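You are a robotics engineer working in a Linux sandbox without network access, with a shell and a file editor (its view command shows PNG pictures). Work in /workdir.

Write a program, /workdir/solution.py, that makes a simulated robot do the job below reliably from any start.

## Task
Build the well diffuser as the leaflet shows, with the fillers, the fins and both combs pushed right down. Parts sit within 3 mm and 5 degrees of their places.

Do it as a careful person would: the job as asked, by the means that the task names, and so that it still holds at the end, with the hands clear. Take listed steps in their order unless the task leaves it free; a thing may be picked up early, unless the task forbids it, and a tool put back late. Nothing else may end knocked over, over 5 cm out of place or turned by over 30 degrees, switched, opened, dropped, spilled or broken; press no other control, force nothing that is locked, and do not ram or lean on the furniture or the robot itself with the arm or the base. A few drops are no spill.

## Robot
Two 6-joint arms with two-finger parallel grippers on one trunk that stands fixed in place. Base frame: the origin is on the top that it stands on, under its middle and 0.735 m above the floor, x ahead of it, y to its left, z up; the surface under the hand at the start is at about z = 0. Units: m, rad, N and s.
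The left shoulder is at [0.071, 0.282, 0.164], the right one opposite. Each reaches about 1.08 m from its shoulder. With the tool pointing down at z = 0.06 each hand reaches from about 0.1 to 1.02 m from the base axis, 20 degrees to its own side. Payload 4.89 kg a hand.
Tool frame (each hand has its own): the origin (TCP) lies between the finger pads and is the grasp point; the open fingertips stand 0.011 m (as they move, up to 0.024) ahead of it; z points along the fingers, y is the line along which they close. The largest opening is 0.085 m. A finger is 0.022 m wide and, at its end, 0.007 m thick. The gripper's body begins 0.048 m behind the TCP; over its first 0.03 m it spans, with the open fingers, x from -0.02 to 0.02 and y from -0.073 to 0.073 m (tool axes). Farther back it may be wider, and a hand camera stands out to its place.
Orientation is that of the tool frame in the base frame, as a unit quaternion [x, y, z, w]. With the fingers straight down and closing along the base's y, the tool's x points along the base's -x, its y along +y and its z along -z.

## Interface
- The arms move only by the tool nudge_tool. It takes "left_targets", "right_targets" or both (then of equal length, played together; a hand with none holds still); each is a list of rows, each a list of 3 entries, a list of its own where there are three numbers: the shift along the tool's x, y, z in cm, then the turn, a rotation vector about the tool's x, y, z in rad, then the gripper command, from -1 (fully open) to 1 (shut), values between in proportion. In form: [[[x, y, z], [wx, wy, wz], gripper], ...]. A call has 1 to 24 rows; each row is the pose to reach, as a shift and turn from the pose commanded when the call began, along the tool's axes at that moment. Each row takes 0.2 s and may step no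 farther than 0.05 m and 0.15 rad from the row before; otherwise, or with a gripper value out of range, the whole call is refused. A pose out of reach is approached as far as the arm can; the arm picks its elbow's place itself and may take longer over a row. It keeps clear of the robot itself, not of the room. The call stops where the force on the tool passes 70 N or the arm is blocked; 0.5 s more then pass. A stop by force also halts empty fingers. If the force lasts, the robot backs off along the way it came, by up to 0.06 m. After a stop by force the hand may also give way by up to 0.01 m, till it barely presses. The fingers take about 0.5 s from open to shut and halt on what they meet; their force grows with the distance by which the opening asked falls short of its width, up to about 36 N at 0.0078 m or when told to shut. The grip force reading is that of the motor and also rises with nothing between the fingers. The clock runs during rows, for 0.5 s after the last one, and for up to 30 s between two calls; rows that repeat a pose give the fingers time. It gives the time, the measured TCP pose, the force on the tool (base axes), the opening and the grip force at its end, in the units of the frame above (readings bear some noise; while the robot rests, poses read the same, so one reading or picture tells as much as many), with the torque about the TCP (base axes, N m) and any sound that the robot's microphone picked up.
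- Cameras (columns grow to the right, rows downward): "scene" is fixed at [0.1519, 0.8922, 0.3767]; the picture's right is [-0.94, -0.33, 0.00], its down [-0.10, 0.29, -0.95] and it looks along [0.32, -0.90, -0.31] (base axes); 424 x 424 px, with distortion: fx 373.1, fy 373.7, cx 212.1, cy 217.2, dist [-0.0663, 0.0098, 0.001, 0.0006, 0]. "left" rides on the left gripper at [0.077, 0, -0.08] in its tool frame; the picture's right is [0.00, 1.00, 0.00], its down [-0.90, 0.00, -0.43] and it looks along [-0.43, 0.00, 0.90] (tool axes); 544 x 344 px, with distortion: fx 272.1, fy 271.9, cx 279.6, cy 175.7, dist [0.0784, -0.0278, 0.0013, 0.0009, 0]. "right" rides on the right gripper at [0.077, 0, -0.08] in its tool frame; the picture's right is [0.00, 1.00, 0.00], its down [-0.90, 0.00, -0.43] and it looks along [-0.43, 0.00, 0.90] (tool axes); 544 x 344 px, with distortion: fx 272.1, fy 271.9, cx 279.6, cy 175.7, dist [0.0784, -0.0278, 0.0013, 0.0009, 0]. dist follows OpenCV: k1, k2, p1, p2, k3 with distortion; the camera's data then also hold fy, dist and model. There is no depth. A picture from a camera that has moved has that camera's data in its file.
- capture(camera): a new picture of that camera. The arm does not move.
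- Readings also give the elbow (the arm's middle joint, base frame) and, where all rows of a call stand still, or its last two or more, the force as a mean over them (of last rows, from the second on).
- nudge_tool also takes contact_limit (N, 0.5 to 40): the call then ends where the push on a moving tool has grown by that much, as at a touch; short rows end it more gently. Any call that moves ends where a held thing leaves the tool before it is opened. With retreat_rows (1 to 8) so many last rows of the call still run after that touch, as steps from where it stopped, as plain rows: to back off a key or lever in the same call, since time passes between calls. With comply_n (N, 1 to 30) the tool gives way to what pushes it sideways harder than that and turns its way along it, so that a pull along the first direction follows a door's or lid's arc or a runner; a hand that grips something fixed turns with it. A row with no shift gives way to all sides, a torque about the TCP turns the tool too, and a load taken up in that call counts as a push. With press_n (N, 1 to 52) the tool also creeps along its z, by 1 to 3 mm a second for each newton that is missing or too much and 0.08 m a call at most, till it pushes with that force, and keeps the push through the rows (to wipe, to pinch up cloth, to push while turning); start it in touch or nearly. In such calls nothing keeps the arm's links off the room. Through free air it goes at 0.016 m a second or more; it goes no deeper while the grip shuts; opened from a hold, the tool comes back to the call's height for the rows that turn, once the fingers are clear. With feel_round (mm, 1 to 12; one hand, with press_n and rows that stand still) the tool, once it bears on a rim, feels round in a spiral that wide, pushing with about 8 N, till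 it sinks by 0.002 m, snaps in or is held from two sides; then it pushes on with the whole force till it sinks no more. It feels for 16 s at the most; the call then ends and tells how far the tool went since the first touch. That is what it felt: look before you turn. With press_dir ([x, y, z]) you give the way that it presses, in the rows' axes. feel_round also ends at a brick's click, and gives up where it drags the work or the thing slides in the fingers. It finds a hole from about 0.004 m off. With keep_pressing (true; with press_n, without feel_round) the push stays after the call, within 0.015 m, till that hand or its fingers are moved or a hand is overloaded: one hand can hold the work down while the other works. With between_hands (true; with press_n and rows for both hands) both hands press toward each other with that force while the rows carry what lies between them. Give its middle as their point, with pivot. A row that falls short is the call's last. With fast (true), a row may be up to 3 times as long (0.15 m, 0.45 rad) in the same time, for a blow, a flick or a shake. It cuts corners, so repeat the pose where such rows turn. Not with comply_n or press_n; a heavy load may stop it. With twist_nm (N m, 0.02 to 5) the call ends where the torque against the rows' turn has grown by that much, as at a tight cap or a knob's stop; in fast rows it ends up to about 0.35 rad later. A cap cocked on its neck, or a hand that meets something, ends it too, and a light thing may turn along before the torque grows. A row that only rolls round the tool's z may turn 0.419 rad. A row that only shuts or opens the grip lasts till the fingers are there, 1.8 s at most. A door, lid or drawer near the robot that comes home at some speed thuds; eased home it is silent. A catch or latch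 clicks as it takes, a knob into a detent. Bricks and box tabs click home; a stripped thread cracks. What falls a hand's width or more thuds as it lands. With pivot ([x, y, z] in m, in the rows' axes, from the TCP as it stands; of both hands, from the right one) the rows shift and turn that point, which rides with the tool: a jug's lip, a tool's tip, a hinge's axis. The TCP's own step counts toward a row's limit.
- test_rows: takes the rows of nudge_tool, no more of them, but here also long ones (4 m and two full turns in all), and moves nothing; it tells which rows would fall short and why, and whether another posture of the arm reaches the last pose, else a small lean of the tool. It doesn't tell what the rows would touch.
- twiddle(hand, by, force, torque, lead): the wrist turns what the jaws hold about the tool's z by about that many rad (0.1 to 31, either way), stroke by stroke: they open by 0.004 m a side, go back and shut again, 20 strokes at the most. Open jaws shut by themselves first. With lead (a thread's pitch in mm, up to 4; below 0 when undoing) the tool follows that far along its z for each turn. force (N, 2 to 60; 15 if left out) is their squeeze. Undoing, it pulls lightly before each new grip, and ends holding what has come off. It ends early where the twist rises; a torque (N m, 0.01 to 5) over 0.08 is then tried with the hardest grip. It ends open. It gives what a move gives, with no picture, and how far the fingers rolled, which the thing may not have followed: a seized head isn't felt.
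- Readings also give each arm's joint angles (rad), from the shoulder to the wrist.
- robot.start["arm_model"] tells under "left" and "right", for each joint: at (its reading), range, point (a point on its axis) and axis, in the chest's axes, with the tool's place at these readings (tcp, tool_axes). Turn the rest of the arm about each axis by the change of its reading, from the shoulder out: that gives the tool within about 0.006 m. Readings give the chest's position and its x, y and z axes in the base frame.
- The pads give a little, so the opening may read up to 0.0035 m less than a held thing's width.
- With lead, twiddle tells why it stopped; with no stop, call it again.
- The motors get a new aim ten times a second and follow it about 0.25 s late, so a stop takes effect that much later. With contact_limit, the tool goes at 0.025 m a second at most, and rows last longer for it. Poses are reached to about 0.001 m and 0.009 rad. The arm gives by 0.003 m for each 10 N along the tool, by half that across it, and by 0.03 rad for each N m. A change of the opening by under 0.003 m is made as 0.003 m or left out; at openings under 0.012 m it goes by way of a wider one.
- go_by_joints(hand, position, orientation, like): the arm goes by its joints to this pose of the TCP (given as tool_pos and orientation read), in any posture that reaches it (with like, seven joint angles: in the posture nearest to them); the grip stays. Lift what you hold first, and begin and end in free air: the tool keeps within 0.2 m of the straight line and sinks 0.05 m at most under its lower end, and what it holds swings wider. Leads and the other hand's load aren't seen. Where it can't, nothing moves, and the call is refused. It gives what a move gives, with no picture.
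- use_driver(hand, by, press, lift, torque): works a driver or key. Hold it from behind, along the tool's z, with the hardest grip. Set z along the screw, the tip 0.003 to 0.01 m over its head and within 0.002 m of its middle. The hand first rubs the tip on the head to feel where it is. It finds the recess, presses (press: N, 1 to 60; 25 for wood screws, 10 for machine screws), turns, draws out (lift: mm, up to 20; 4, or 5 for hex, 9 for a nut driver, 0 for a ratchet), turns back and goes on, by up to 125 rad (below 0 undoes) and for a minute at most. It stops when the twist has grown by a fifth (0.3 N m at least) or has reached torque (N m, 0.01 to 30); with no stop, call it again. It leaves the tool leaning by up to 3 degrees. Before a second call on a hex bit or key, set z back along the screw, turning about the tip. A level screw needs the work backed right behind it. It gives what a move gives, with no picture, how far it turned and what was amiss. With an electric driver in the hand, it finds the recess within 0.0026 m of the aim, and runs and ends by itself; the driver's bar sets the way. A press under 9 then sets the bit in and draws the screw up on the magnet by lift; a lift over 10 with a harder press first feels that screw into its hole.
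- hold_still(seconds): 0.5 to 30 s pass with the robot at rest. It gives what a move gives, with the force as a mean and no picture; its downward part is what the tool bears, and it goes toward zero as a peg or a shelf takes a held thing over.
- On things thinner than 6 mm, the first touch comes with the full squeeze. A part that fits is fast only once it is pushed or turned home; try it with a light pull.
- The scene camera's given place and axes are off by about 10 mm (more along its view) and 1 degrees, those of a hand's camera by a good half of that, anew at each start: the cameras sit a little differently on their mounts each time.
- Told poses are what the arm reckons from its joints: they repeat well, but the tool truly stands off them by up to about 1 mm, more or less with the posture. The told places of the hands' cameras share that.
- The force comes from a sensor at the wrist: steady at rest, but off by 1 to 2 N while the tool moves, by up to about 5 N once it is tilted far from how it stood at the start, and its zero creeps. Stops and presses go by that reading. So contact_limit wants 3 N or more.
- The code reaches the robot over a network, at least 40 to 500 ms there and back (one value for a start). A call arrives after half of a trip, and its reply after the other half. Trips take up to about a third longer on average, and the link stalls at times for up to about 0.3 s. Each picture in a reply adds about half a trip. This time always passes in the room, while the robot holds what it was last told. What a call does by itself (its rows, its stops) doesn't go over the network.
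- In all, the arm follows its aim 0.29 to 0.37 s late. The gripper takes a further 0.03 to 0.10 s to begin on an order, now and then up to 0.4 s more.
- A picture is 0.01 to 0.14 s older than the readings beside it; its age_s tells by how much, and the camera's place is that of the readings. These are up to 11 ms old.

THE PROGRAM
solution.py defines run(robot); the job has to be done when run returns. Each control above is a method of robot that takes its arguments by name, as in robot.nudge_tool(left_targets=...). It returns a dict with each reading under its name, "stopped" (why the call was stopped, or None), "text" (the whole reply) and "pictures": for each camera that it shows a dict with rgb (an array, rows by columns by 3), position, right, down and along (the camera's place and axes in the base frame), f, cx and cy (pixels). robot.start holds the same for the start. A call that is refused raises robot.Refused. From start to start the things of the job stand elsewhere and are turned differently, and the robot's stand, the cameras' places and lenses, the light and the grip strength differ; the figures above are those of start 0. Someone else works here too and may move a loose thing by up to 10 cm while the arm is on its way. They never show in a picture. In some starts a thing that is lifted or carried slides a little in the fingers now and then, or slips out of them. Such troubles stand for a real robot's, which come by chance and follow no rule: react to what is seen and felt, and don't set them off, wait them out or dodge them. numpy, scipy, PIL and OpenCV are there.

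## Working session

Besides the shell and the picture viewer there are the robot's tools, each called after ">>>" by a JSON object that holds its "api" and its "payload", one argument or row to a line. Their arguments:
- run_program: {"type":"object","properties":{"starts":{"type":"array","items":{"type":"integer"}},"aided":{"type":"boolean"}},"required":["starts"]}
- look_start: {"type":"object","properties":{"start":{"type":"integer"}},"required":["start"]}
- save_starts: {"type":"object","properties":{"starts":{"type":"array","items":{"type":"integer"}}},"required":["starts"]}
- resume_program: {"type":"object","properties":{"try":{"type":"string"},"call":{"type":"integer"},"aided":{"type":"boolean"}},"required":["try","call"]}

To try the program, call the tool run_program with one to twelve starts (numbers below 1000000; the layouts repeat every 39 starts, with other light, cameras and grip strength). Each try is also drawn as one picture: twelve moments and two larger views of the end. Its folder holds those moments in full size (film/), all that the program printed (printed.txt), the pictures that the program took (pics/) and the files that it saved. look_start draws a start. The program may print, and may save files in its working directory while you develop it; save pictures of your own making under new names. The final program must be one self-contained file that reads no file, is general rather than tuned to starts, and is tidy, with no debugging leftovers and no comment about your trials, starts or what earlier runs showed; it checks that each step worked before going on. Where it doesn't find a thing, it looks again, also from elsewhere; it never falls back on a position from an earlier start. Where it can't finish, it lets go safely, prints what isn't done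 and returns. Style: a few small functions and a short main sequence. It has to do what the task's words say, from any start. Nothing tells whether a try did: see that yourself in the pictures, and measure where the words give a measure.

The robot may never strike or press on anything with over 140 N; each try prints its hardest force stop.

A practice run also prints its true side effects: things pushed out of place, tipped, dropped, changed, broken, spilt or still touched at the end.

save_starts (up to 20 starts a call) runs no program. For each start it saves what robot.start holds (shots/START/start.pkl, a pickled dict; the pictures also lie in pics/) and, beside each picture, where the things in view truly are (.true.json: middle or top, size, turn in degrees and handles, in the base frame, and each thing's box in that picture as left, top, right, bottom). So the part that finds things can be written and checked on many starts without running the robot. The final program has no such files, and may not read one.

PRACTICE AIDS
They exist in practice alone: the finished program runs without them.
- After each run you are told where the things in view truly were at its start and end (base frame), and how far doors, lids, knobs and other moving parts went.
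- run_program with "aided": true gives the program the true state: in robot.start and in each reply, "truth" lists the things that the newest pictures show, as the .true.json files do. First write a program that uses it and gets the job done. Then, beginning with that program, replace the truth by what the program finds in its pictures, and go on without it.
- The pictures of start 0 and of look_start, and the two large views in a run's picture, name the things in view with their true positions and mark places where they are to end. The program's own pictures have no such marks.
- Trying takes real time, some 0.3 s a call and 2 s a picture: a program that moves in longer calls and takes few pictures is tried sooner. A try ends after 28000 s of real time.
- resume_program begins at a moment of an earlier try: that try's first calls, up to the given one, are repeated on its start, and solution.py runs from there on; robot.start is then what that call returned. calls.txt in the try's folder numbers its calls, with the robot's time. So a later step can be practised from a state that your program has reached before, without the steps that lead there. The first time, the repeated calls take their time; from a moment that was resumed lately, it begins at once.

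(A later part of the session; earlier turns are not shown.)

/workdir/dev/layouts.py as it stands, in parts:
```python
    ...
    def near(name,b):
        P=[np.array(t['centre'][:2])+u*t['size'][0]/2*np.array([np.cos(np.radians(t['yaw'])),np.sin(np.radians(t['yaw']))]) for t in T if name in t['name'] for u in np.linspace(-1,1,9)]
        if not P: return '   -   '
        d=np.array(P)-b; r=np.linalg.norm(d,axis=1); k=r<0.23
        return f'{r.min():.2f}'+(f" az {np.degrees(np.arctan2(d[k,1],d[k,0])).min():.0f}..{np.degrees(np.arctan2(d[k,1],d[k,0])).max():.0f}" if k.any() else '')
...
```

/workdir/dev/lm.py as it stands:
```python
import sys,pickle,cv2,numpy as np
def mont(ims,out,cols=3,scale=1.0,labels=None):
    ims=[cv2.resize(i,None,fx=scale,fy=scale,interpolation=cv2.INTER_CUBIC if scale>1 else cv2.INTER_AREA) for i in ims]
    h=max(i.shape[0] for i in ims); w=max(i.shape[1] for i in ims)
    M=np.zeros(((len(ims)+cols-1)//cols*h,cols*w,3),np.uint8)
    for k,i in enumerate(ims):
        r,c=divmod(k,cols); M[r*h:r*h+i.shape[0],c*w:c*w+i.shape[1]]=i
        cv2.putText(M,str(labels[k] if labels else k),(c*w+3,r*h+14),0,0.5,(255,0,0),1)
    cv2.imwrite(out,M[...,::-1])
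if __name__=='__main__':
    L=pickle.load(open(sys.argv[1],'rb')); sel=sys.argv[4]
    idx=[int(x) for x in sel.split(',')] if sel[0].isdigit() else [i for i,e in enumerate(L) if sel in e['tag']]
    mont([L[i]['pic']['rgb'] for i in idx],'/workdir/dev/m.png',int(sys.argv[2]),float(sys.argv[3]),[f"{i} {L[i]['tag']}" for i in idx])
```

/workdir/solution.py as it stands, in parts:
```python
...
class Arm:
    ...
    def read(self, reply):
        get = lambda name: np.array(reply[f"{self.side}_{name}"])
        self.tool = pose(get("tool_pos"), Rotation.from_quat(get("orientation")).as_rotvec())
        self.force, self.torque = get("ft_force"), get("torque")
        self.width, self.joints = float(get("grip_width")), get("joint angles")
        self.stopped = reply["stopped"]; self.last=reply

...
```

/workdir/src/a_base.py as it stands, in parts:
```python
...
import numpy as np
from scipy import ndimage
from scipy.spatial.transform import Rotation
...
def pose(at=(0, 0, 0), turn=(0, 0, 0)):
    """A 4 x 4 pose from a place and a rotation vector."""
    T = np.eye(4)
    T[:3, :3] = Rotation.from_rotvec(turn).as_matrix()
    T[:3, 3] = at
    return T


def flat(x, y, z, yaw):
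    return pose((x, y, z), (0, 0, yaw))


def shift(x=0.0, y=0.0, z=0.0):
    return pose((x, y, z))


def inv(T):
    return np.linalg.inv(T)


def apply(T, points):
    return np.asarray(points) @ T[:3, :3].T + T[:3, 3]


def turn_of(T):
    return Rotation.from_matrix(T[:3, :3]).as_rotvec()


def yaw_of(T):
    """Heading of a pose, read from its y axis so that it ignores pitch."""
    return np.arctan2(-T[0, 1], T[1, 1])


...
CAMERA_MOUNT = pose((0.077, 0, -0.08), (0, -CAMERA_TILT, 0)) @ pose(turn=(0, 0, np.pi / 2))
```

```bash
cd /workdir; python3 - <<'E'
import pickle,numpy as np
exec(open('src/a_base.py').read())
np.set_printoptions(precision=2,suppress=True,linewidth=200)
for f in ['runs/011_start43','runs/011_start8']:
  L=pickle.load(open(f+'/log.pkl','rb'))
  for e in L[:14]:
    p=e['pic']; T=np.eye(4); T[:3]=np.c_[p['right'],p['down'],p['along'],p['position']]; T=T@inv(CAMERA_MOUNT)
    print(e['side'],T[:3,3]*1e3,(e['tool'][:3,3]-T[:3,3])*1e3,turn_of(e['tool']@inv(T))*1e3)
E
ls runs/005_start7 runs/008_start7; sed -n '/def run/,$p' runs/008_start7/solution.py | head -50; head -30 runs/008_start7/printed.txt | cut -c1-200
```

```text
left [347.35 300.93 459.33] [-0.05 -0.43 -0.53] [-0.72 -0.82 -1.54]
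right [307.97 -99.88 458.4 ] [-0.67  0.08  0.7 ] [0.37 1.32 0.63]
right [ 347.85 -450.05  457.49] [-0.55 -0.25  0.41] [-0.65  0.24 -0.63]
right [ 270.17 -800.05  458.8 ] [-0.67 -0.65  0.2 ] [0.09 0.75 0.03]
left [234.2  -30.19 187.35] [-0.6  -0.31 -0.45] [ 0.89  1.58 -0.64]
left [265.42  21.71 137.17] [-0.32 -0.71 -0.97] [1.49 0.61 0.76]
left [212.34  23.82 147.83] [-0.14 -0.32 -0.73] [-1.62  0.37 -1.26]
left [172.61 -12.85 137.44] [-0.21 -0.55 -0.54] [ 0.22 -0.36  0.74]
left [366.53 314.22 185.27] [-0.23 -0.42 -0.47] [-0.94  1.75  0.31]
left [331.84 414.29 150.93] [-0.34 -0.29 -0.63] [-0.77  1.18 -0.08]
right [231.32  65.14 187.3 ] [-0.32  0.06  0.6 ] [-1.51  1.38 -0.38]
right [172.74  46.67 136.04] [-0.24 -0.17  0.66] [-0.87  2.16 -0.34]
right [212.01  11.   146.19] [-0.61 -0.3   0.21] [-0.22  0.6  -0.91]
right [265.45  13.82 137.02] [-0.25 -0.12  0.18] [-0.84  3.23 -2.61]
left [347.9  300.35 458.84] [-0.5  -0.15 -0.14] [ 1.68 -2.3   0.45]
right [ 307.88 -100.39  458.15] [-0.18  0.39  0.35] [-0.46 -2.43  0.28]
right [ 348.81 -450.19  457.22] [-0.01  0.19  0.38] [-0.04 -1.12  0.55]
right [ 267.57 -800.19  458.99] [-0.07  0.29  0.61] [-0.1  -1.63  0.99]
left [325.21 -11.05 189.85] [-0.31 -0.05 -0.25] [ 0.96 -0.2   0.65]
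left [345.7   46.73 137.44] [-0.3   0.17 -0.44] [-0.69  0.08  0.82]
left [292.39  38.47 147.02] [-0.29  0.13 -0.52] [0.22 0.48 0.09]
left [262.14  -4.13 137.44] [-0.34  0.23 -0.14] [ 1.51 -0.41  1.03]
left [337.65 307.25 185.14] [-0.35  0.15 -0.54] [-1.65 -0.37  2.28]
left [320.53 413.31 150.61] [-0.23  0.09 -0.31] [-1.17 -0.22  1.76]
right [321.31  78.7  186.79] [-0.01  0.3   0.61] [-1.44 -0.69  0.81]
right [259.37  67.78 136.16] [-0.07  0.12  0.44] [-0.12 -0.48  0.46]
right [293.01  26.65 146.19] [-0.41  0.15  0.41] [ 0.97 -0.7   1.79]
right [346.19  22.27 136.35] [-0.39  0.33  0.45] [ 0.88  0.89 -0.89]
runs/005_start7:
calls.txt
film
film.png
pics
printed.txt
solution.py

runs/008_start7:
calls.txt
film
film.png
pics
printed.txt
solution.py
def run(robot):
    R = Arm(robot,'right')
    R.go([0.33,-0.05,0.2],down(0.5))
    def step(d,w,n=1,hold=0,**kw):
        rows=[[list(np.array(d)*100*k/n),list(np.array(w)*k/n),-1] for k in list(range(1,n+1))+[n]*hold]
        R.take(robot.nudge_tool(right_targets=rows,**kw))
        cp[:]=cp+cR[0]@np.array(d); cR[0]=cR[0]@Rot.from_rotvec(w).as_matrix()
        print('cmd',(R0.T@(cp-p0)*1e3).round(1),(Rot.from_matrix(R0.T@cR[0]).as_rotvec()*1e3).round(0),'got',(R0.T@(R.p-p0)*1e3).round(1),(Rot.from_matrix(R0.T@R.R).as_rotvec()*1e3).round(0),'base',((R.p-p0)*1e3).round(1),(np.array(R.last['right_joint angles'])*1e3).round().astype(int)-q0)
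    p0=R.p.copy();R0=R.R.copy();cp=p0.copy();cR=[R0.copy()];q0=(np.array(R.last['right_joint angles'])*1e3).round().astype(int)
    for ax in range(3):
        for k in range(9): step(np.eye(3)[ax]*0.0003,[0,0,0])
    for ax in range(3):
        for k in range(9): step([0,0,0],np.eye(3)[ax]*0.003)
    print('out and back')
    for k in range(4):
        step([0,0,-0.01],[0,0,0]); step([0,0,0.01],[0,0,0])
    for k in range(4):
        step([0.003,0.003,-0.01],[0.03,0.03,0.03]); step([-0.003,-0.003,0.01],[-0.03,-0.03,-0.03])
    print('contact_limit')
    for k in range(6): step([0.0003,0,0],[0,0,0.003],contact_limit=5)
    print('comply')
    for k in range(6): step([0.0003,0,0],[0,0,0.003],comply_n=10)
    print('fast')
    for k in range(6): step([0.0003,0,0],[0,0,0.003],fast=True)
    print('pivot')
    for k in range(6): step([0.0003,0,0],[0,0,0.003],pivot=[0,0,0.07])
right cmd [ 0.33 -0.05  0.2 ] err mm [ 0.1 -0.2  0. ] mrad [-1. -4. -1.] F [0.6 0.  0.2] T [0.01, 0.08, 0.0] w 0.0851 0.0 
cmd [0.3 0.  0. ] [0. 0. 0.] got [0.  0.  0.1] [-2.  1.  0.] base [ 0.   0.  -0.1] [-2 -2  0  0 -2 -3 -2]
cmd [0.6 0.  0. ] [0. 0. 0.] got [0.  0.  0.1] [-2.  1.  0.] base [ 0.   0.  -0.1] [-2 -2  0  0 -2 -3 -2]
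cmd [0.9 0.  0. ] [0. 0. 0.] got [ 1.2  0.5 -0. ] [-2.  1.  0.] base [-1.3 -0.1  0. ] [ 0 -2  0  2 -2 -3  0]
cmd [1.2 0.  0. ] [0. 0. 0.] got [ 1.2  0.5 -0. ] [-2.  1.  0.] base [-1.3 -0.1  0. ] [ 0 -2  0  2 -2 -3  0]
cmd [1.5 0.  0. ] [0. 0. 0.] got [ 1.2  0.5 -0. ] [-2.  1.  0.] base [-1.3 -0.1  0. ] [ 0 -2  0  2 -2 -3  0]
cmd [1.8 0.  0. ] [0. 0. 0.] got [ 1.8 -0.4  0.1] [-2.  1.  0.] base [-1.4 -1.2 -0.1] [-2 -5  0  3 -2 -3 -2]
cmd [2.1 0.  0. ] [0. 0. 0.] got [ 2.4  0.3 -0.1] [-2.  1.  0.] base [-2.3 -0.9  0.1] [-2 -5  0  5 -2 -3  0]
cmd [2.4 0.  0. ] [0. 0. 0.] got [ 2.4  0.3 -0.1] [-2.  1.  0.] base [-2.3 -0.9  0.1] [-2 -5  0  5 -2 -3  0]
cmd [2.7 0.  0. ] [0. 0. 0.] got [ 2.4  0.3 -0.1] [-2.  1.  0.] base [-2.3 -0.9  0.1] [-2 -5  0  3 -2 -3  0]
cmd [2.7 0.3 0. ] [0. 0. 0.] got [ 2.4  0.3 -0.1] [-2.  1.  0.] base [-2.3 -0.9  0.1] [-2 -5  0  5 -2 -3  0]
cmd [2.7 0.6 0. ] [0. 0. 0.] got [ 2.4  0.3 -0.1] [-2.  1.  0.] base [-2.3 -0.9  0.1] [-2 -5  0  3 -2 -3  0]
cmd [2.7 0.9 0. ] [0. 0. 0.] got [2.7 1.8 0.1] [-2.  1.  0.] base [-3.2  0.3 -0.1] [ 2 -5  0  3 -2 -3  3]
cmd [2.7 1.2 0. ] [0. 0. 0.] got [2.8 1.8 0.1] [-2.  1.  0.] base [-3.3  0.2 -0.1] [ 2 -5  0  3 -2 -3  3]
cmd [2.7 1.5 0. ] [0. 0. 0.] got [2.7 1.7 0.1] [-2.  1.  0.] base [-3.2  0.2 -0.1] [ 2 -5  0  3 -2 -3  3]
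cmd [2.7 1.8 0. ] [0. 0. 0.] got [2.8 1.8 0.1] [-2.  1.  0.] base [-3.3  0.2 -0.1] [ 2 -5  0  3 -2 -3  3]
cmd [2.7 2.1 0. ] [0. 0. 0.] got [2.5 2.6 0.1] [-2.  1.  0.] base [-3.4  1.1 -0.1] [ 3 -4  0  2 -2 -3  5]
cmd [2.7 2.4 0. ] [0. 0. 0.] got [2.5 2.5 0.1] [-2.  1.  0.] base [-3.4  1.  -0.1] [ 3 -4  0  2 -2 -3  5]
cmd [2.7 2.7 0. ] [0. 0. 0.] got [3.2 3.  0.1] [-2.  1.  0.] base [-4.3  1.1 -0.1] [ 5 -5  0  3  0 -3  7]
cmd [2.7 2.7 0.3] [0. 0. 0.] got [3.2 3.  0.1] [-2.  1.  0.] base [-4.2  1.1 -0.1] [ 5 -5  0  3 -2 -3  7]
cmd [2.7 2.7 0.6] [0. 0. 0.] got [3.2 2.9 0.1] [-2.  1.  0.] base [-4.2  1.  -0.1] [ 5 -5  0  3 -2 -3  5]
cmd [2.7 2.7 0.9] [0. 0. 0.] got [3.2 3.  1.3] [-2.  1.  0.] base [-4.2  1.1 -1.3] [ 5 -4  0  5  1 -3  5]
cmd [2.7 2.7 1.2] [0. 0. 0.] got [3.2 2.9 1.3] [-2.  1.  0.] base [-4.2  1.  -1.3] [ 5 -4  0  5  1 -3  5]
cmd [2.7 2.7 1.5] [0. 0. 0.] got [3.2 2.9 1.3] [-2.  1.  0.] base [-4.2  1.  -1.3] [ 5 -4  0  5  1 -3  5]
cmd [2.7 2.7 1.8] [0. 0. 0.] got [3.2 2.9 1.3] [-2.  1.  0.] base [-4.2  1.  -1.3] [ 5 -4  0  5  1 -3  5]
cmd [2.7 2.7 2.1] [0. 0. 0.] got [3.2 3.  2.4] [-2.  1.  0.] base [-4.2  1.1 -2.4] [ 5 -2  0  7  5 -3  5]
cmd [2.7 2.7 2.4] [0. 0. 0.] got [3.2 3.  2.3] [-2.  1.  0.] base [-4.2  1.1 -2.3] [ 5 -2  0  7  5 -3  5]
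cmd [2.7 2.7 2.7] [0. 0. 0.] got [3.2 2.9 2.3] [-2.  1.  0.] base [-4.2  1.  -2.3] [ 5 -2  0  7  5 -3  5]
cmd [2.7 2.7 2.7] [3. 0. 0.] got [3.2 3.  2.3] [-2.  1.  0.] base [-4.2  1.1 -2.3] [ 5 -2  0  7  5 -3  5]
cmd [2.7 2.7 2.7] [ 6. -0.  0.] got [3.2 3.  2.3] [5. 5. 2.] base [-4.2  1.1 -2.3] [ 8  2  0  2 -2  6 10]
```

```bash
cd /workdir; cat > dev/col.py <<'E'
import pickle,numpy as np,glob,sys
exec(open('/workdir/src/a_base.py').read())
from lm import mont
def proj(p,X):
    q=(X-p['position'])@np.array([p['right'],p['down'],p['along']]).T
    x,y=q[:,0]/q[:,2],q[:,1]/q[:,2]; k1,k2,p1,p2,k3=p['dist']; r=x*x+y*y; g=1+k1*r+k2*r*r
    return np.c_[p['f']*(x*g)+p['cx'],p['fy']*(y*g)+p['cy']], r
np.set_printoptions(precision=2,suppress=True,linewidth=200)
for f in sorted(glob.glob('/workdir/runs/011*/log.pkl')):
    L=pickle.load(open(f,'rb'))
    for side in('left','right'):
        D={};W=[]
        for e in L:
            if e['side']!=side: continue
            p=e['pic']; im=(p['rgb']/255.)**2.2+1e-3; im=cv2.blur(im,(3,3))
            lg=np.log(im); c=np.stack([lg[...,0]-lg[...,1],lg[...,2]-lg[...,1],lg[...,1]],-1)
            m=(abs(c[...,0])<.3)&(abs(c[...,1])<.45)&(c[...,2]>np.log(.2)); w=np.median(c[m],0); W.append(w); c=c-w
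            for t in L[0]['all']:
                if 'fin' in t['name'] or 'comb' in t['name']: continue
                T=flat(*t['centre'][:2],0.018 if 'board' in t['name'] else t['foot_top_z'][1],np.radians(t['yaw']))
                u,r=proj(p,apply(T,[(0.0,s,0) for s in np.linspace(-.015,.015,5)] if 'filler' in t['name'] else [(x,y,0) for x in(-.068,.068) for y in(-.03,0,.03)]))
                ok=(r<1)&(u>10).all(1)&(u[:,0]<534)&(u[:,1]<200)
                if ok.all(): D.setdefault(t['name'][:4],[]).append(np.median(c[u[:,1].astype(int),u[:,0].astype(int)],0))
        print(f[-12:-8],side[0],'W',np.mean(W,0),np.std(W,0),'|',' '.join(f'{k}{np.median(v,0)}' for k,v in sorted(D.items())))
E
cd dev; python3 col.py
```

```text
art1 l W [ 0.1  -0.33 -1.04] [0.01 0.01 0.06] | groo[ 0.45 -0.53 -0.37] low [ 0.74 -1.62 -0.83]
art1 r W [ 0.11 -0.37 -0.97] [0.   0.01 0.14] | low [ 0.75 -1.65 -0.71] midd[ 1.53 -0.6  -2.05]
rt11 l W [-0.03 -0.12 -1.07] [0.  0.  0.1] | groo[ 0.46 -0.5  -0.58] low [ 0.76 -1.35 -0.88]
rt11 r W [ 0.01 -0.26 -0.84] [0.01 0.   0.1 ] | groo[ 0.43 -0.45 -0.29] low [ 0.74 -1.53 -0.89] midd[ 1.58 -0.56 -2.18]
rt15 l W [-0.03 -0.21 -0.55] [0.   0.01 0.05] | groo[ 0.41 -0.41 -0.31] low [ 0.66 -1.23 -0.64]
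rt15 r W [-0.03 -0.14 -0.44] [0.   0.01 0.13] | groo[ 0.41 -0.42 -0.41] high[ 0.8  -0.65 -2.15] low [ 0.67 -1.23 -0.78] midd[ 1.36 -0.49 -2.08]
rt22 l W [-0.05 -0.19 -1.09] [0.   0.   0.06] | groo[ 0.45 -0.49 -0.36] low [ 0.7  -1.47 -0.71] midd[ 1.56 -0.56 -2.13]
rt22 r W [-0.09 -0.19 -0.85] [0.  0.  0.1] | groo[ 0.42 -0.45 -0.28] low [ 0.69 -1.52 -0.65] midd[ 1.54 -0.54 -2.16]
rt26 l W [-0.01 -0.21 -0.83] [0.   0.   0.08] | groo[ 0.45 -0.51 -0.47] low [ 0.73 -1.41 -0.77] midd[ 1.53 -0.57 -2.22]
rt26 r W [ 0.01 -0.19 -0.88] [0.   0.01 0.11] | groo[ 0.42 -0.47 -0.33] high[ 0.77 -0.56 -2.1 ] low [ 0.71 -1.39 -0.68] midd[ 1.46 -0.54 -2.2 ]
rt43 l W [-0.08 -0.1  -0.57] [0.   0.   0.08] | groo[ 0.42 -0.45 -0.45] low [ 0.7  -1.34 -0.75]
rt43 r W [-0.02 -0.14 -0.59] [0.   0.01 0.09] | groo[ 0.42 -0.45 -0.38] high[ 0.75 -0.52 -2.32] low [ 0.67 -1.29 -0.72] midd[ 1.39 -0.55 -1.98]
art6 l W [ 0.1  -0.26 -0.73] [0.   0.   0.05] | groo[ 0.41 -0.46 -0.31] low [ 0.69 -1.39 -0.63] midd[ 1.19 -0.49 -1.56]
art6 r W [ 0.04 -0.21 -0.19] [0.03 0.07 0.15] | low [ 0.69 -1.47 -0.66] midd[ 1.36 -0.64 -1.71]
art8 l W [ 0.03 -0.2  -0.52] [0.   0.   0.12] | groo[ 0.42 -0.46 -0.39] low [ 0.7  -1.44 -0.72]
art8 r W [-0.14 -0.22 -0.59] [0.   0.01 0.09] | groo[ 0.42 -0.47 -0.38] low [ 0.69 -1.42 -0.68] midd[ 0.83 -0.33 -2.51]
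```

```bash
cd /workdir; cat > dev/col2.py <<'E'
import pickle,numpy as np,sys,cv2
np.set_printoptions(precision=2,suppress=True,linewidth=200)
def feat(p):
    im=cv2.blur((p['rgb']/255.)**2.2,(3,3))+1e-3
    lg=np.log(im); c=np.stack([lg[...,0]-lg[...,1],lg[...,2]-lg[...,1],lg[...,1]],-1)
    m=(abs(c[...,0])<.3)&(abs(c[...,1])<.45)&(c[...,2]>np.log(.2)); return c-np.median(c[m],0)
L=pickle.load(open('/workdir/runs/011_start43/log.pkl','rb'))
for i,pts in [(8,dict(top=[(1349,800),(1391,800),(1302,800)],side=[(1230,810),(1270,810),(1500,800),(1458,820)],rack=[(1370,800),(1410,800)],bside=[(1140,790)])),
   (1,dict(fin=[(1010,180),(1030,185)],rack=[(984,178)],holder=[(680,195)],comb=[(640,200),(665,200)],blue=[(546,100)])),
   (14,dict(holder=[(280,95),(280,130)],comb=[(140,106),(140,158),(150,150)],high=[(360,200),(360,230)],low=[(460,250),(460,270)])),
   (3,dict(card=[(170,120)],blue=[(300,200)],oak=[(40,135)],cherry=[(20,78)])),(4,dict(groove=[(809,460),(776,470)],board=[(830,470),(760,470)]))]:
    c=feat(L[i]['pic'])
    for k,v in pts.items(): print(i,k,*[c[y%344,x%544] for x,y in v])
E
python3 dev/col2.py
```

```text
8 top [ 0.21 -0.31 -0.47] [ 0.23 -0.36 -0.66] [ 0.5  -0.71 -3.18]
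8 side [ 0.46 -0.98 -2.03] [ 0.45 -0.95 -2.09] [ 0.34 -0.63 -2.21] [ 0.35 -0.69 -2.51]
8 rack [ 0.64 -0.96 -3.8 ] [ 0.64 -0.93 -4.38]
8 bside [ 0.49 -0.82 -1.59]
1 fin [ 0.21 -0.33 -0.23] [ 0.23 -0.32 -1.12]
1 rack [ 0.48 -0.88 -1.02]
1 holder [ 0.68 -1.02 -2.42]
1 comb [ 0.85 -0.69 -5.25] [ 0.86 -0.66 -4.15]
1 blue [-0.32  0.38 -0.84]
14 holder [ 0.48 -0.86 -1.06] [ 0.65 -0.86 -3.01]
14 comb [ 0.87 -0.59 -2.37] [ 0.92 -0.71 -2.49] [ 0.41 -0.33 -2.81]
14 high [ 0.6  -0.41 -4.76] [ 0.72 -0.52 -2.29]
14 low [ 0.74 -1.71 -1.27] [ 0.63 -1.3  -0.54]
3 card [ 0.34 -0.39 -0.22]
3 blue [-0.37  0.37 -0.85]
3 oak [ 0.37 -0.64  0.13]
3 cherry [ 1.04 -0.29 -0.82]
4 groove [ 0.44 -0.43 -1.42] [ 0.45 -0.47 -0.62]
4 board [ 0.43 -0.48 -0.51] [ 0.43 -0.46 -0.59]
```

```bash
cd /workdir; cat > src/b_vision.py <<'E'


# ---------------------------------------------------------------- shapes

CORNERS = np.array([[x, y, z] for x in (-0.5, 0.5) for y in (-0.5, 0.5) for z in (-0.5, 0.5)])


class Box:
    """A block of some size whose middle has some pose."""

    def __init__(self, size, place):
        self.size, self.place = np.array(size, float), place

    def moved(self, T):
        return Box(self.size, T @ self.place)

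    def corners(self):
        return apply(self.place, CORNERS * self.size)

    def hides(self, eye, points):
        """Which of the points it covers from the eye."""
        back = inv(self.place)
        eye = apply(back, eye)
        rays = apply(back, points) - eye + 1e-12
        ends = (-self.size / 2 - eye) / rays, (self.size / 2 - eye) / rays
        enter, leave = np.minimum(*ends).max(1), np.maximum(*ends).min(1)
        return (enter < leave) & (enter < 1) & (leave > 0)

    def distance(self, points):
        outside = np.abs(apply(inv(self.place), points)) - self.size / 2
        return np.linalg.norm(np.maximum(outside, 0), axis=-1)

    def edges(self, eye):
        """Its edges that face the eye."""
        eye = apply(inv(self.place), eye)
        found = []
        for axis in range(3):
            for side in CORNERS[CORNERS[:, axis] < 0] * 2:
                if any(side[k] * eye[k] > self.size[k] / 2 for k in range(3) if k != axis):
                    start = side * self.size / 2
                    found.append(edge(*apply(self.place, [start, start + np.eye(3)[axis] * self.size])))
        return np.vstack(found)


def edge(start, end, brighter=(0, 0, 0), spacing=0.004):
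    """Samples of a straight edge: rows of point, direction and, if known, its brighter side."""
    start, end = np.array(start), np.array(end)
    length = np.linalg.norm(end - start)
    n = max(int(length / spacing), 2)
    inset = min(0.002 / length, 0.4)
    points = start + np.linspace(inset, 1 - inset, n)[:, None] * (end - start)
    return np.hstack([points, np.tile((end - start) / length, (n, 1)), np.tile(brighter, (n, 1))])


def finger_boxes(opening):
    boxes = []
    for side in (-1, 1):
        boxes.append(Box((0.026, 0.018, 0.075), shift(0, side * (opening / 2 + 0.008), -0.0125)))
        boxes.append(Box((0.042, 0.066, 0.07), shift(0, side * (opening / 2 + 0.035), -0.047)))
    return boxes


# ---------------------------------------------------------------- pictures

class View:
    """A picture from a hand's camera, in linear light and balanced on the bench top."""

    def __init__(self, picture, mount, opening):
        told = np.eye(4)
        told[:3] = np.column_stack([picture[key] for key in ("right", "down", "along", "position")])
        self.tool = told @ inv(CAMERA_MOUNT)
        self.mount = mount
        self.lens = np.array([[picture["f"], 0, picture["cx"]], [0, picture["fy"], picture["cy"]], [0, 0, 1]])
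        self.distortion = np.array(picture["dist"], float)
        self.fingers = [box.moved(self.tool) for box in finger_boxes(opening)]
        light = (picture["rgb"].astype(np.float32) / 255) ** GAMMA + 1e-3
        red, green, blue = cv2.split(np.log(cv2.blur(light, (3, 3))))
        tint = np.dstack([red - green, blue - green, green])
        self.white = bench_tint(tint)
        self.warm, self.cool, self.bright = cv2.split(tint - self.white)
        self.light = cv2.GaussianBlur(light / np.exp(self.white[2] + (*self.white[:1], 0, self.white[1])), (0, 0), 0.6)
        self.light = self.light.astype(np.float32)

    @property
    def camera(self):
        return self.tool @ self.mount

    @property
    def eye(self):
        return self.camera[:3, 3]

    def project(self, points):
        seen = apply(inv(self.camera), points)
        x, y = np.moveaxis(seen[..., :2] / np.maximum(seen[..., 2:], 1e-3), -1, 0)
        k1, k2, p1, p2, k3 = self.distortion
        r = np.minimum(x * x + y * y, 2.0)
        gain = 1 + r * (k1 + r * (k2 + r * k3))
        bent = np.stack([x * gain + 2 * p1 * x * y + p2 * (r + 2 * x * x),
                         y * gain + 2 * p2 * x * y + p1 * (r + 2 * y * y)], -1) if False else np.stack(
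            [x * (gain + 2 * p1 * np.clip(y, -2, 2) + 2 * p2 * np.clip(x, -2, 2)) + p2 * r,
             y * (gain + 2 * p1 * np.clip(y, -2, 2) + 2 * p2 * np.clip(x, -2, 2)) + p1 * r], -1)
        return np.clip(bent * np.diag(self.lens)[:2] + self.lens[:2, 2], -1e4, 1e4)

    def ground(self, pixel, height):
        """Where a pixel's ray meets a level plane."""
        x, y = cv2.undistortPoints(np.array([[pixel]], float), self.lens, self.distortion)[0, 0]
        ray = self.camera[:3, :3] @ (x, y, 1)
        return self.eye + ray * (height - self.eye[2]) / min(ray[2], -1e-3)

    def inside(self, pixels, margin=2):
        return np.all((pixels > margin) & (pixels < np.array(self.warm.shape[::-1]) - 1 - margin), -1)

    def covered(self, boxes):
        """Mask of the pixels that these boxes take up."""
        mask = np.zeros(self.warm.shape, np.uint8)
        for box in boxes:
            points = apply(box.place, LATTICE * box.size)
            points = points[apply(inv(self.camera), points)[:, 2] > 0.01]
            if len(points) > 2:
                cv2.fillConvexPoly(mask, cv2.convexHull(self.project(points).round().astype(np.int32)), 1)
        return mask > 0

    def wood(self, kind):
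        """Mask of the pixels that have the colour of a kind of wood."""
        warm, cool, bright = self.warm, self.cool, self.bright
        rules = {
            "beech": lambda: (warm > 0.3) & (warm < 0.62) & (cool < -0.7 * warm) & (cool > -1.5 * warm) & (bright > -1.5),
            "yellow": lambda: (warm > 0.55) & (warm < 1.15) & (cool < -1.1) & (bright > -3),
            "red": lambda: (warm > 1.1) & (cool > -0.75 * warm),
            "walnut": lambda: (warm > 0.45) & (warm < 1.15) & (cool < -0.15) & (cool > -1.1 * warm) & (bright < -1.5),
            "walnut top": lambda: self.wood("walnut") & (bright > -3.1),
            "ply": lambda: (warm > 0.1) & (warm < 0.55) & (cool < -0.18) & (cool < -1.25 * warm),
            "ply top": lambda: (warm > 0.1) & (warm < 0.36) & (cool < -0.16) & (bright > -1.1),
            "any": lambda: (warm > 0.1) & (cool < -0.16),
        }
        return rules[kind]()


LATTICE = np.stack(np.meshgrid(*[np.linspace(-0.5, 0.5, 5)] * 3), -1).reshape(-1, 3)
GAMMA = 2.2


def bench_tint(tint):
    """The commonest pale, nearly grey colour of a picture."""
    pale = tint[(np.abs(tint[..., 0]) < 0.3) & (np.abs(tint[..., 1] + 0.15) < 0.35) & (tint[..., 2] > -2.2)]
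    return np.median(pale, 0) if len(pale) else np.zeros(3, np.float32)


def sample(image, pixels, outside=0.0):
    pixels = pixels.astype(np.float32)
    return cv2.remap(image, pixels[..., 0], pixels[..., 1], cv2.INTER_LINEAR, borderValue=outside)


def locate(view, evidence, boxes, near, reach, yaws, cell, rim=0.008):
    """Slide and turn the outline of upright boxes over a mask; gives the best match and its pose."""
    corners = [box.corners() for box in boxes]
    top = max(c[:, 2].max() for c in corners)
    eye = view.eye - (*near[:2], 0)
    outlines = []
    for yaw in yaws:
        turned = apply(flat(0, 0, 0, yaw), np.array(corners))
        outlines.append(eye[:2] + (turned - eye)[..., :2] * (top - eye[2]) / (turned[..., 2:] - eye[2]))
    half, slack = int((np.abs(outlines).max() + rim) / cell) + 2, int(reach / cell)
    ticks = np.arange(-half - slack, half + slack + 1) * cell
    grid = np.dstack([*np.meshgrid(near[0] + ticks, near[1] + ticks), np.full((len(ticks),) * 2, top)])
    chart = sample(evidence, view.project(grid), 0.5)
    disc = cv2.getStructuringElement(cv2.MORPH_ELLIPSE, (2 * round(rim / cell) + 1,) * 2)
    best = -1.0, None
    for yaw, outline in zip(yaws, outlines):
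        body = np.zeros((2 * half + 1,) * 2, np.uint8)
        for points in outline:
            cv2.fillConvexPoly(body, cv2.convexHull(((points / cell + half) * 16).astype(np.int32)), 1, shift=4)
        ring = cv2.dilate(body, disc) - body
        stencil = (body / body.sum() - ring / ring.sum()).astype(np.float32)
        _, score, _, (column, row) = cv2.minMaxLoc(cv2.matchTemplate(chart, stencil, cv2.TM_CCORR))
        if score > best[0]:
            best = score, flat(near[0] + (column - slack) * cell, near[1] + (row - slack) * cell, 0, yaw)
    return best


def match_edges(view, samples, place, others, reach):
    """For each visible edge sample, the edge found across it in the picture."""
    points = apply(place, samples[:, :3])
    pixels = view.project(points)
    visible = view.inside(pixels, 3)
    for box in [*view.fingers, *others]:
        visible &= ~box.hides(view.eye, points)
    samples, points, pixels = samples[visible], points[visible], pixels[visible]
    if len(samples) == 0:
        return np.zeros((0, 3)), np.zeros((0, 2)), np.zeros((0, 2)), 0
    along, brighter = (view.project(points + 1e-3 * samples[:, k:k + 3] @ place[:3, :3].T) - pixels for k in (3, 6))
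    along /= np.linalg.norm(along, axis=1, keepdims=True) + 1e-9
    across = along[:, ::-1] * (1, -1)
    sign = np.sign(np.sum(across * brighter, 1).round(6))[:, None]
    steps = np.arange(-reach - 1, reach + 1.1, 0.5)
    line = pixels[:, None] + steps[:, None] * across[:, None]
    profile = np.mean([sample(view.light, line + k * along[:, None]) for k in (-1, 0, 1)], 0)
    slope = (profile[:, 2:] - profile[:, :-2])
    level = profile.mean(1, keepdims=True)
    strength = np.linalg.norm(slope / (level + 0.3 * level.mean(2, keepdims=True)), axis=2)
    contrast = np.linalg.norm(slope / (profile[:, 2:] + profile[:, :-2] + 0.02), axis=2)
    contrast *= slope[..., 1] * sign >= 0
    peaks = (strength[:, 1:-1] >= strength[:, :-2]) & (strength[:, 1:-1] > strength[:, 2:])
    merit = peaks * contrast[:, 1:-1] * np.exp(-0.5 * (steps[2:-2] / reach) ** 2)
    rows, k = np.arange(len(samples)), merit.argmax(1)
    before, at, after = (strength[rows, k + j] for j in range(3))
    offset = steps[k + 2] + 0.25 * (before - after) / np.minimum(before - 2 * at + after, -1e-9)
    found = pixels + offset[:, None] * across
    good = (merit[rows, k] > 0.04) & view.inside(found)
    return samples[good, :3], found[good], across[good], len(samples)


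def align(views, edges, unpack, spread, reaches, others=lambda place: ()):
    """Adjust some parameters until a thing's edges lie on those in the pictures.

    unpack turns the parameters into the thing's pose, spread is how far each may plausibly go.
    Gives the pose, the share of edge samples that fit, and how well each parameter is fixed."""
    spread = np.array(spread)
    x = np.zeros(len(spread))

    def misfit(x):
        place = unpack(x * spread)
        return np.concatenate([np.sum((view.project(apply(place, points)) - found) * across, 1)
                               for view, (points, found, across, _) in zip(views, matches)] + [0.3 * x])

    for reach in reaches:
        place = unpack(x * spread)
        matches = [match_edges(view, edges(apply(inv(place), view.eye)), place, others(place), reach) for view in views]
        fit = least_squares(misfit, x, loss="cauchy", f_scale=max(reach / 5, 0.4), diff_step=None, max_nfev=15)
        x = fit.x
    share = np.sum(np.abs(fit.fun[:-len(x)]) < 0.8) / max(sum(match[3] for match in matches), 20)
    return unpack(x * spread), share, spread * np.sqrt(np.diag(np.linalg.pinv(fit.jac.T @ fit.jac)))
E
sed -i 's/^from scipy import ndimage$/from scipy import ndimage\nfrom scipy.optimize import least_squares/' src/a_base.py
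cat > dev/core.py <<'E'
import pickle,glob,sys,time
for f in sorted(glob.glob('/workdir/src/[a-c]*.py')): exec(compile(open(f).read(),f,'exec'))
from lm import mont
np.set_printoptions(precision=2,suppress=True,linewidth=200)
def load(f): return pickle.load(open(f if f.endswith('pkl') else f'/workdir/runs/{f}/log.pkl','rb'))
def view_of(e,mount=None): 
    v=View(e['pic'],CAMERA_MOUNT if mount is None else mount,e['width']); v.rgb=e['pic']['rgb']; return v
def draw(v,boxes,im=None,col=(0,255,0)):
    im=v.rgb.copy() if im is None else im
    for b in boxes:
        for u in v.project(b.edges(v.eye)[:,:3]): cv2.circle(im,tuple(np.round(u).astype(int)),0,col)
    return im
E
cat > dev/t1.py <<'E'
from core import *
ims=[]
COL=dict(beech=(255,200,160),yellow=(255,255,0),red=(255,0,0),walnut=(130,60,0),ply=(0,130,0))
COL['walnut top']=(255,0,255); COL['ply top']=(0,255,0)
for f,idx in [('011_start43',[0,1,3]),('011_start6',[1,8,14]),('011_start1',[0,9,17])]:
    L=load(f)
    for i in idx:
        v=view_of(L[i]); im=v.rgb//3
        for k,c in COL.items(): im[v.wood(k)]=c
        im[v.covered(v.fingers),2]+=100
        ims.append(im)
mont(ims,'m.png',3,1)
E
cd dev; python3 t1.py
```

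```text
(no output)
```

View /workdir/dev/m.png

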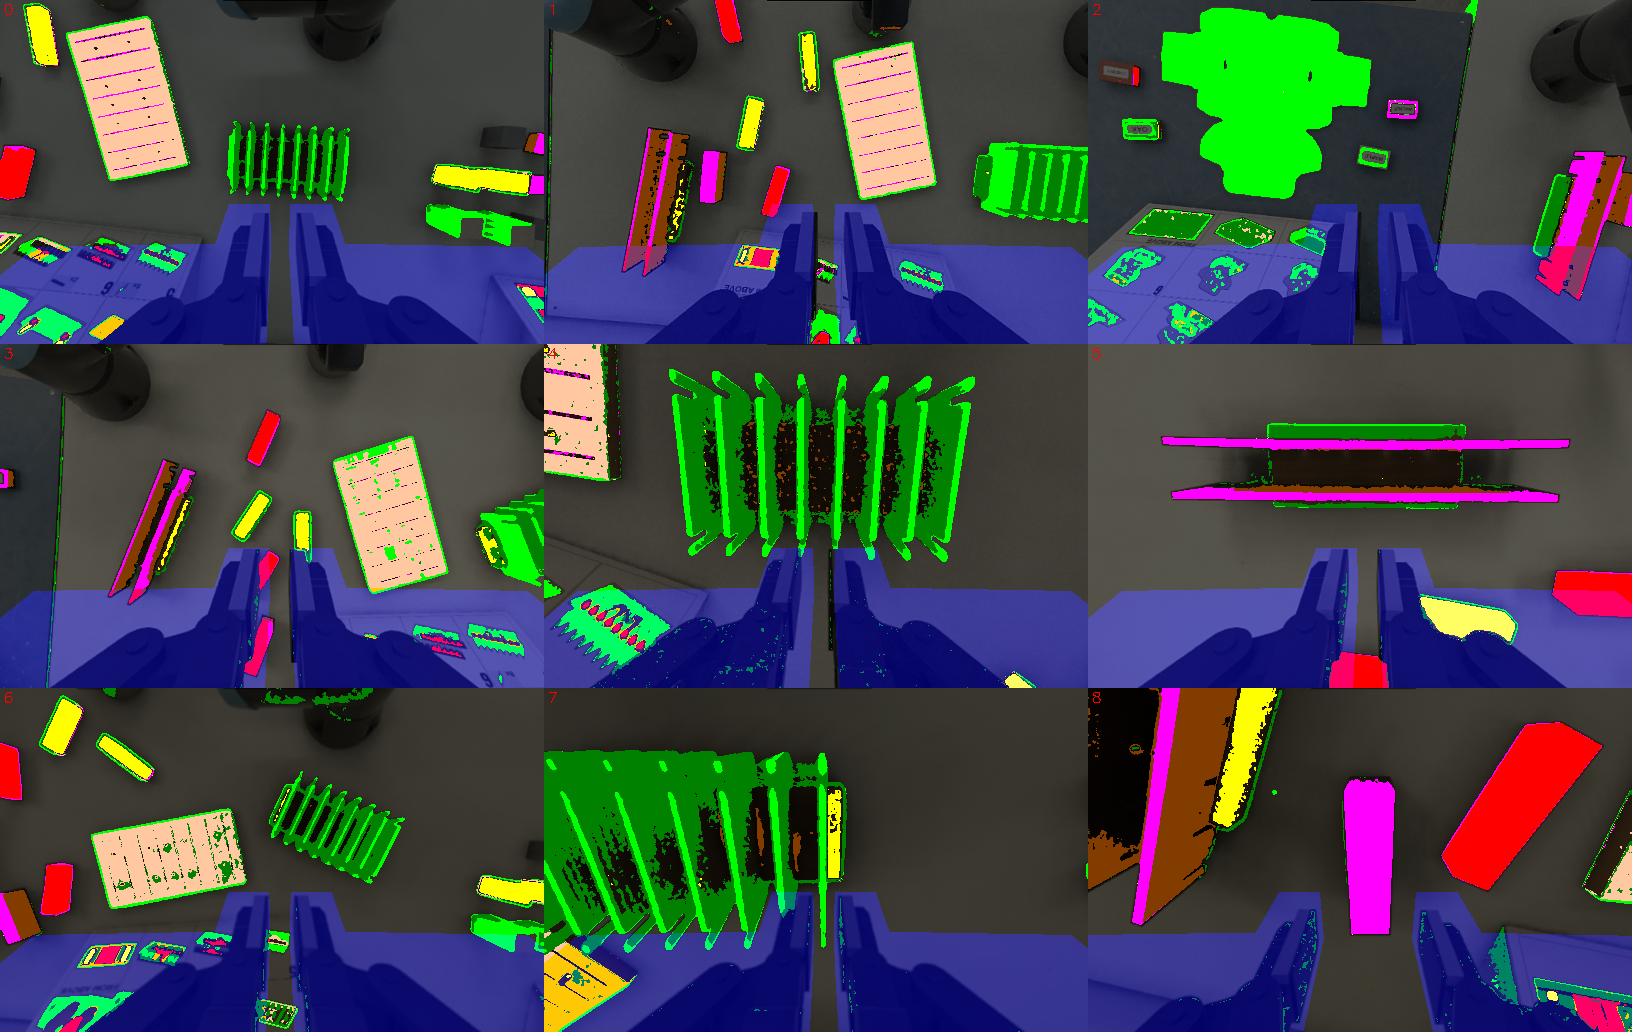

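```bash
cd /workdir; python3 - <<'E'
s=open('src/b_vision.py').read()
a=s.index('        bent = np.stack([x * gain'); b=s.index('        return np.clip(bent')
s=s[:a]+'''        gain = gain + 2 * p1 * np.clip(y, -2, 2) + 2 * p2 * np.clip(x, -2, 2)
        bent = np.stack([x * gain + p2 * r, y * gain + p1 * r], -1)
'''+s[b:]
s=s.replace('''        boxes.append(Box((0.026, 0.018, 0.075), shift(0, side * (opening / 2 + 0.008), -0.0125)))
        boxes.append(Box((0.042, 0.066, 0.07), shift(0, side * (opening / 2 + 0.035), -0.047)))
''','''        boxes.append(Box((0.024, 0.016, 0.075), shift(0, side * (opening / 2 + 0.0075), -0.0125)))
        boxes.append(Box((0.036, 0.024, 0.07), shift(0, side * (opening / 2 + 0.014), -0.047)))
        boxes.append(Box((0.04, 0.04, 0.05), shift(0, side * 0.045, -0.06)))
''')
open('src/b_vision.py','w').write(s)
E
cat > src/c_things.py <<'E'


# ---------------------------------------------------------------- the board

BOARD = Box((0.276, 0.152, 0.018), shift(z=0.009))
BOARD_TOP = 0.018
PITCH = 0.034
GROOVE_WIDTH, GROOVE_LENGTH = 0.0048, 0.131
HALF_TURN = np.radians(np.arange(0, 180, 4.0))


def groove_edges():
    found = []
    for x in (np.arange(8) - 3.5) * PITCH:
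        for side in (-1, 1):
            wall, end = x + side * GROOVE_WIDTH / 2, side * GROOVE_LENGTH / 2
            found.append(edge((wall, -0.062, BOARD_TOP), (wall, 0.062, BOARD_TOP), (side, 0, 0), 0.008))
            found.append(edge((x - 0.002, end, BOARD_TOP), (x + 0.002, end, BOARD_TOP), (0, side, 0), 0.0013))
    return np.vstack(found)


def board_edges(eye):
    outline = BOARD.edges(eye)
    return np.vstack([groove_edges(), outline[outline[:, 2] > BOARD_TOP - 1e-6]])


def dowels(board):
    return [Box((0.009, 0.009, 0.013), board @ shift(well * PITCH, y, 0.0255))
            for well in (-3, -1, 0, 1, 3) for y in (-0.03, 0.03)]


def blobs(view, mask, height, least):
    """Middle and radius, on a level plane, of the patches of a mask that are big enough."""
    labels, _ = ndimage.label(mask)
    for k, window in enumerate(ndimage.find_objects(labels)):
        if np.sum(labels[window] == k + 1) > 30:
            rows, columns = window
            ends = np.array([view.ground((c, r), height) for c in (columns.start, columns.stop) for r in (rows.start, rows.stop)])
            radius = np.linalg.norm(ends - ends.mean(0), axis=1).max()
            if least < radius < 0.5:
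                yield ends.mean(0), radius


def evidence(view, kind, hidden=()):
    return np.where(view.covered([*view.fingers, *hidden]), 0.5, view.wood(kind)).astype(np.float32)


def calibrate(views, board):
    """Where the camera really sits on the hand, and the board, from several views of the board."""
    mount = views[0].mount

    def unpack(x):
        for view in views:
            view.mount = mount @ pose(x[3:6], x[6:])
        return board @ flat(x[0], x[1], 0, x[2])

    spread = [0.02, 0.02, 0.05] + [0.01, 0.01, 0.03] + [0.02] * 3
    return align(views, board_edges, unpack, spread, (14, 12, 8, 5, 3, 2, 2), dowels)
E
cat > dev/t2.py <<'E'
from core import *
M={}
for f in sorted(glob.glob('/workdir/runs/01[01]*/log.pkl')):
    L=load(f); B=[t for t in L[0].get('all',L[0]['truth']) if 'board' in t['name']]
    best=(0,None); t0=time.time()
    for e in L:
        if e['tag']!='survey': continue
        v=view_of(e); ev=evidence(v,'beech')
        for near,r in blobs(v,ndimage.binary_closing(ev>0.7,iterations=2),0.018,0.08):
            s=locate(v,ev,[BOARD],near,0.12,HALF_TURN,0.004,0.012)
            if s[0]>best[0]: best=s
    name=f.split('/')[-2]
    print(name,'score %.2f'%best[0],best[1][:2,3]*1e3,np.degrees(yaw_of(best[1])).round(),B and (B[0]['centre'],B[0]['yaw']),'%.1fs'%(time.time()-t0))
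    for side in('left','right'):
        V=[view_of(e) for e in L if e['tag']=='board' and e['side']==side]
        if len(V)<2: continue
        t0=time.time(); b,share,sd=calibrate(V,best[1]); d=inv(CAMERA_MOUNT)@V[0].mount; M[name,side]=V[0].mount,b
        print('   ',side,len(V),b[:2,3]*1e3,np.degrees(yaw_of(b)).round(2),'share %.2f'%share,d[:3,3]*1e3,turn_of(d)*1e3,'sd',sd*1e3,'%.1fs'%(time.time()-t0))
pickle.dump(M,open('mounts.pkl','wb'))
E
cd dev; python3 t2.py
```

```text
010_start10 score 0.91 [ 301.07 -156.02] 176.0 ([0.307, -0.15, 0.016], 176.0) 0.5s
    left 4 [ 307.78 -150.82] 176.05 share 1.00 [ 3.39 -5.19 -7.42] [ 0.1  -0.41 -2.06] sd [0.05 0.06 3.19 0.27 0.31 0.09 1.24 1.22 3.06] 0.6s
010_start19 score 0.90 [ 348.81 -520.21] 88.0 ([0.344, -0.523, 0.016], 90.0) 0.4s
    right 4 [ 343.27 -522.96] 90.23 share 0.99 [-1.05  0.86 -3.35] [  7.44  -2.81 -14.5 ] sd [0.05 0.06 3.01 0.29 0.31 0.09 1.24 1.25 2.88] 0.5s
010_start4 score 0.92 [209.37  13.9 ] 12.0 ([0.214, 0.017, 0.016], -168.0) 0.5s
    left 4 [213.87  17.44] 12.16 share 1.00 [-0.86 -3.16  1.43] [ -2.37   1.84 -11.88] sd [0.05 0.06 2.82 0.26 0.28 0.09 1.17 1.19 2.65] 0.5s
    right 4 [214.18  18.03] 11.41 share 0.99 [ 3.65  0.93 -0.39] [-10.2    0.33   6.86] sd [0.05 0.07 3.75 0.3  0.33 0.1  1.39 1.42 3.52] 0.4s
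011_start1 score 0.91 [347.55  80.47] 100.0 ([0.351, 0.08, 0.016], -79.0) 0.4s
    left 4 [351.05  80.64] 100.44 share 1.00 [-0.42  0.56 -7.41] [-7.94 -0.43  2.94] sd [0.04 0.05 4.85 0.26 0.28 0.08 1.08 1.33 4.73] 0.3s
    right 4 [350.36  79.8 ] 100.45 share 1.00 [ 1.32 -1.16  1.45] [ 1.   -9.79  2.35] sd [0.04 0.05 4.14 0.25 0.27 0.08 1.11 1.27 3.99] 0.3s
011_start11 score 0.87 [257.93 -63.06] 60.0 ([0.262, -0.06, 0.016], -121.0) 0.3s
    left 4 [261.82 -58.97] 58.72 share 0.98 [0.87 1.29 5.93] [-7.54 -4.13 11.66] sd [0.05 0.06 3.45 0.27 0.3  0.1  1.26 1.29 3.3 ] 0.3s
    right 4 [261.96 -59.37] 58.2 share 0.99 [ -3.3   -2.04 -14.38] [ 0.45 -1.09 20.56] sd [0.05 0.06 7.64 0.31 0.3  0.09 1.14 1.68 7.59] 0.5s
011_start15 score 0.91 [247.3   21.22] 160.0 ([0.257, 0.029, 0.016], 161.0) 0.5s
    left 4 [256.3   29.18] 161.31 share 1.00 [-3.3   7.66 12.19] [-1.67  7.47 -5.41] sd [0.05 0.06 3.71 0.26 0.28 0.09 1.21 1.3  3.56] 0.7s
    right 4 [256.88  28.73] 160.43 share 1.00 [-2.03 -3.85  2.49] [ 8.78 -2.09 -9.93] sd [0.05 0.05 2.65 0.26 0.26 0.08 1.11 1.2  2.5 ] 0.6s
011_start22 score 0.86 [340.76  73.06] 92.0 ([0.347, 0.075, 0.016], -88.0) 0.5s
    left 4 [345.98  75.64] 92.81 share 0.99 [ 1.3  -0.42 -5.3 ] [ -3.51   1.69 -10.59] sd [0.04 0.06 4.44 0.28 0.28 0.09 1.11 1.37 4.3 ] 0.5s
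    right 4 [346.84  75.6 ] 92.39 share 1.00 [ 6.05 -7.68 -9.43] [ 0.36 -6.38 -0.3 ] sd [0.04 0.06 4.27 0.27 0.27 0.08 1.03 1.26 4.15] 0.5s
011_start26 score 0.88 [227.63 -10.38] 4.0 ([0.226, -0.005, 0.016], 4.0) 0.5s
    left 4 [225.31  -5.25] 3.95 share 1.00 [-4.94 -3.48 -9.47] [-1.69  6.65  4.31] sd [0.05 0.06 3.16 0.28 0.31 0.09 1.23 1.27 3.01] 0.4s
    right 4 [225.91  -5.53] 4.01 share 0.99 [ 0.63 -1.96 -8.02] [ 3.12  2.47 -3.37] sd [0.05 0.06 3.71 0.3  0.32 0.1  1.27 1.37 3.56] 0.3s
011_start43 score 0.90 [211.25  12.68] 12.0 ([0.214, 0.017, 0.016], -168.0) 0.4s
    left 4 [214.64  17.33] 12.03 share 1.00 [-1.18  0.09  6.75] [-5.63  3.87  1.04] sd [0.05 0.06 3.   0.26 0.28 0.09 1.18 1.26 2.83] 0.4s
    right 4 [214.6   17.44] 11.97 share 0.99 [-3.41  0.62  1.55] [-1.99  1.12 -1.07] sd [0.05 0.06 3.33 0.25 0.29 0.09 1.19 1.2  3.17] 0.3s
011_start6 score 0.93 [313.05 121.24] 16.0 ([0.311, 0.119, 0.016], -162.0) 0.2s
    left 4 [311.48 119.07] 17.83 share 0.99 [ 4.26  3.49 -1.49] [  1.14   1.4  -22.24] sd [0.05 0.06 3.61 0.27 0.32 0.1  1.3  1.29 3.48] 0.3s
    right 4 [311.49 118.78] 17.51 share 0.99 [1.42 4.69 7.63] [  3.02   1.11 -12.71] sd [0.05 0.07 3.45 0.25 0.29 0.09 1.23 1.24 3.33] 0.3s
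011_start8 score 0.92 [295.07  28.75] 172.0 ([0.296, 0.033, 0.016], 171.0) 0.3s
    left 4 [296.05  32.83] 171.48 share 1.00 [-0.51 -0.99 -6.16] [  1.65  15.05 -14.31] sd [0.04 0.06 3.52 0.26 0.28 0.08 1.12 1.24 3.36] 0.3s
    right 4 [295.92  32.76] 170.7 share 1.00 [ 5.64 -4.29  4.94] [-5.23 -3.64  2.9 ] sd [0.05 0.06 2.64 0.24 0.27 0.08 1.14 1.1  2.45] 0.3s
```

```bash
cd /workdir/dev; cat > t3.py <<'E'
import core
from core import *
M=pickle.load(open('mounts.pkl','rb'))
for g in (1.0,2.2):
  core.GAMMA=g; out=[]
  for (name,side),(m,b) in M.items():
    L=load(name); R=[[],[],[],[]]
    for e in L:
        if e['tag']!='board' or e['side']!=side: continue
        v=view_of(e,m); P,F,N,_=match_edges(v,board_edges(apply(inv(b),v.eye)),b,dowels(b),3)
        G=apply(inv(b),np.array([v.ground(u,0.018) for u in F]))
        for p,q in zip(P,G):
            if abs(abs(p[0])-.138)<1e-5: R[2].append(2*abs(q[0]))
            elif abs(abs(p[1])-.076)<1e-5: R[3].append(2*abs(q[1]))
            elif abs(abs(p[1])-GROOVE_LENGTH/2)<1e-5: R[1].append(2*abs(q[1]))
            else: R[0].append(2*abs(q[0]-(np.floor(p[0]/PITCH)+.5)*PITCH))
    out.append([np.median(r)*1e3 for r in R])
  out=np.array(out); print(g,out.mean(0),out.std(0)); print(out[:,0])
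E
python3 t3.py
```

```text
1.0 [  4.38 130.69 275.83 151.78] [0.21 0.22 0.1  0.05]
[4.65 4.03 4.63 4.4  4.06 4.2  4.11 4.44 4.67 4.48 4.31 4.15 4.38 4.22 4.56 4.61 4.42 4.42 4.11 4.7 ]
2.2 [  4.87 131.21 275.85 151.73] [0.03 0.08 0.09 0.06]
[4.87 4.86 4.9  4.88 4.87 4.87 4.91 4.9  4.87 4.87 4.89 4.87 4.88 4.85 4.87 4.83 4.85 4.79 4.85 4.87]
```

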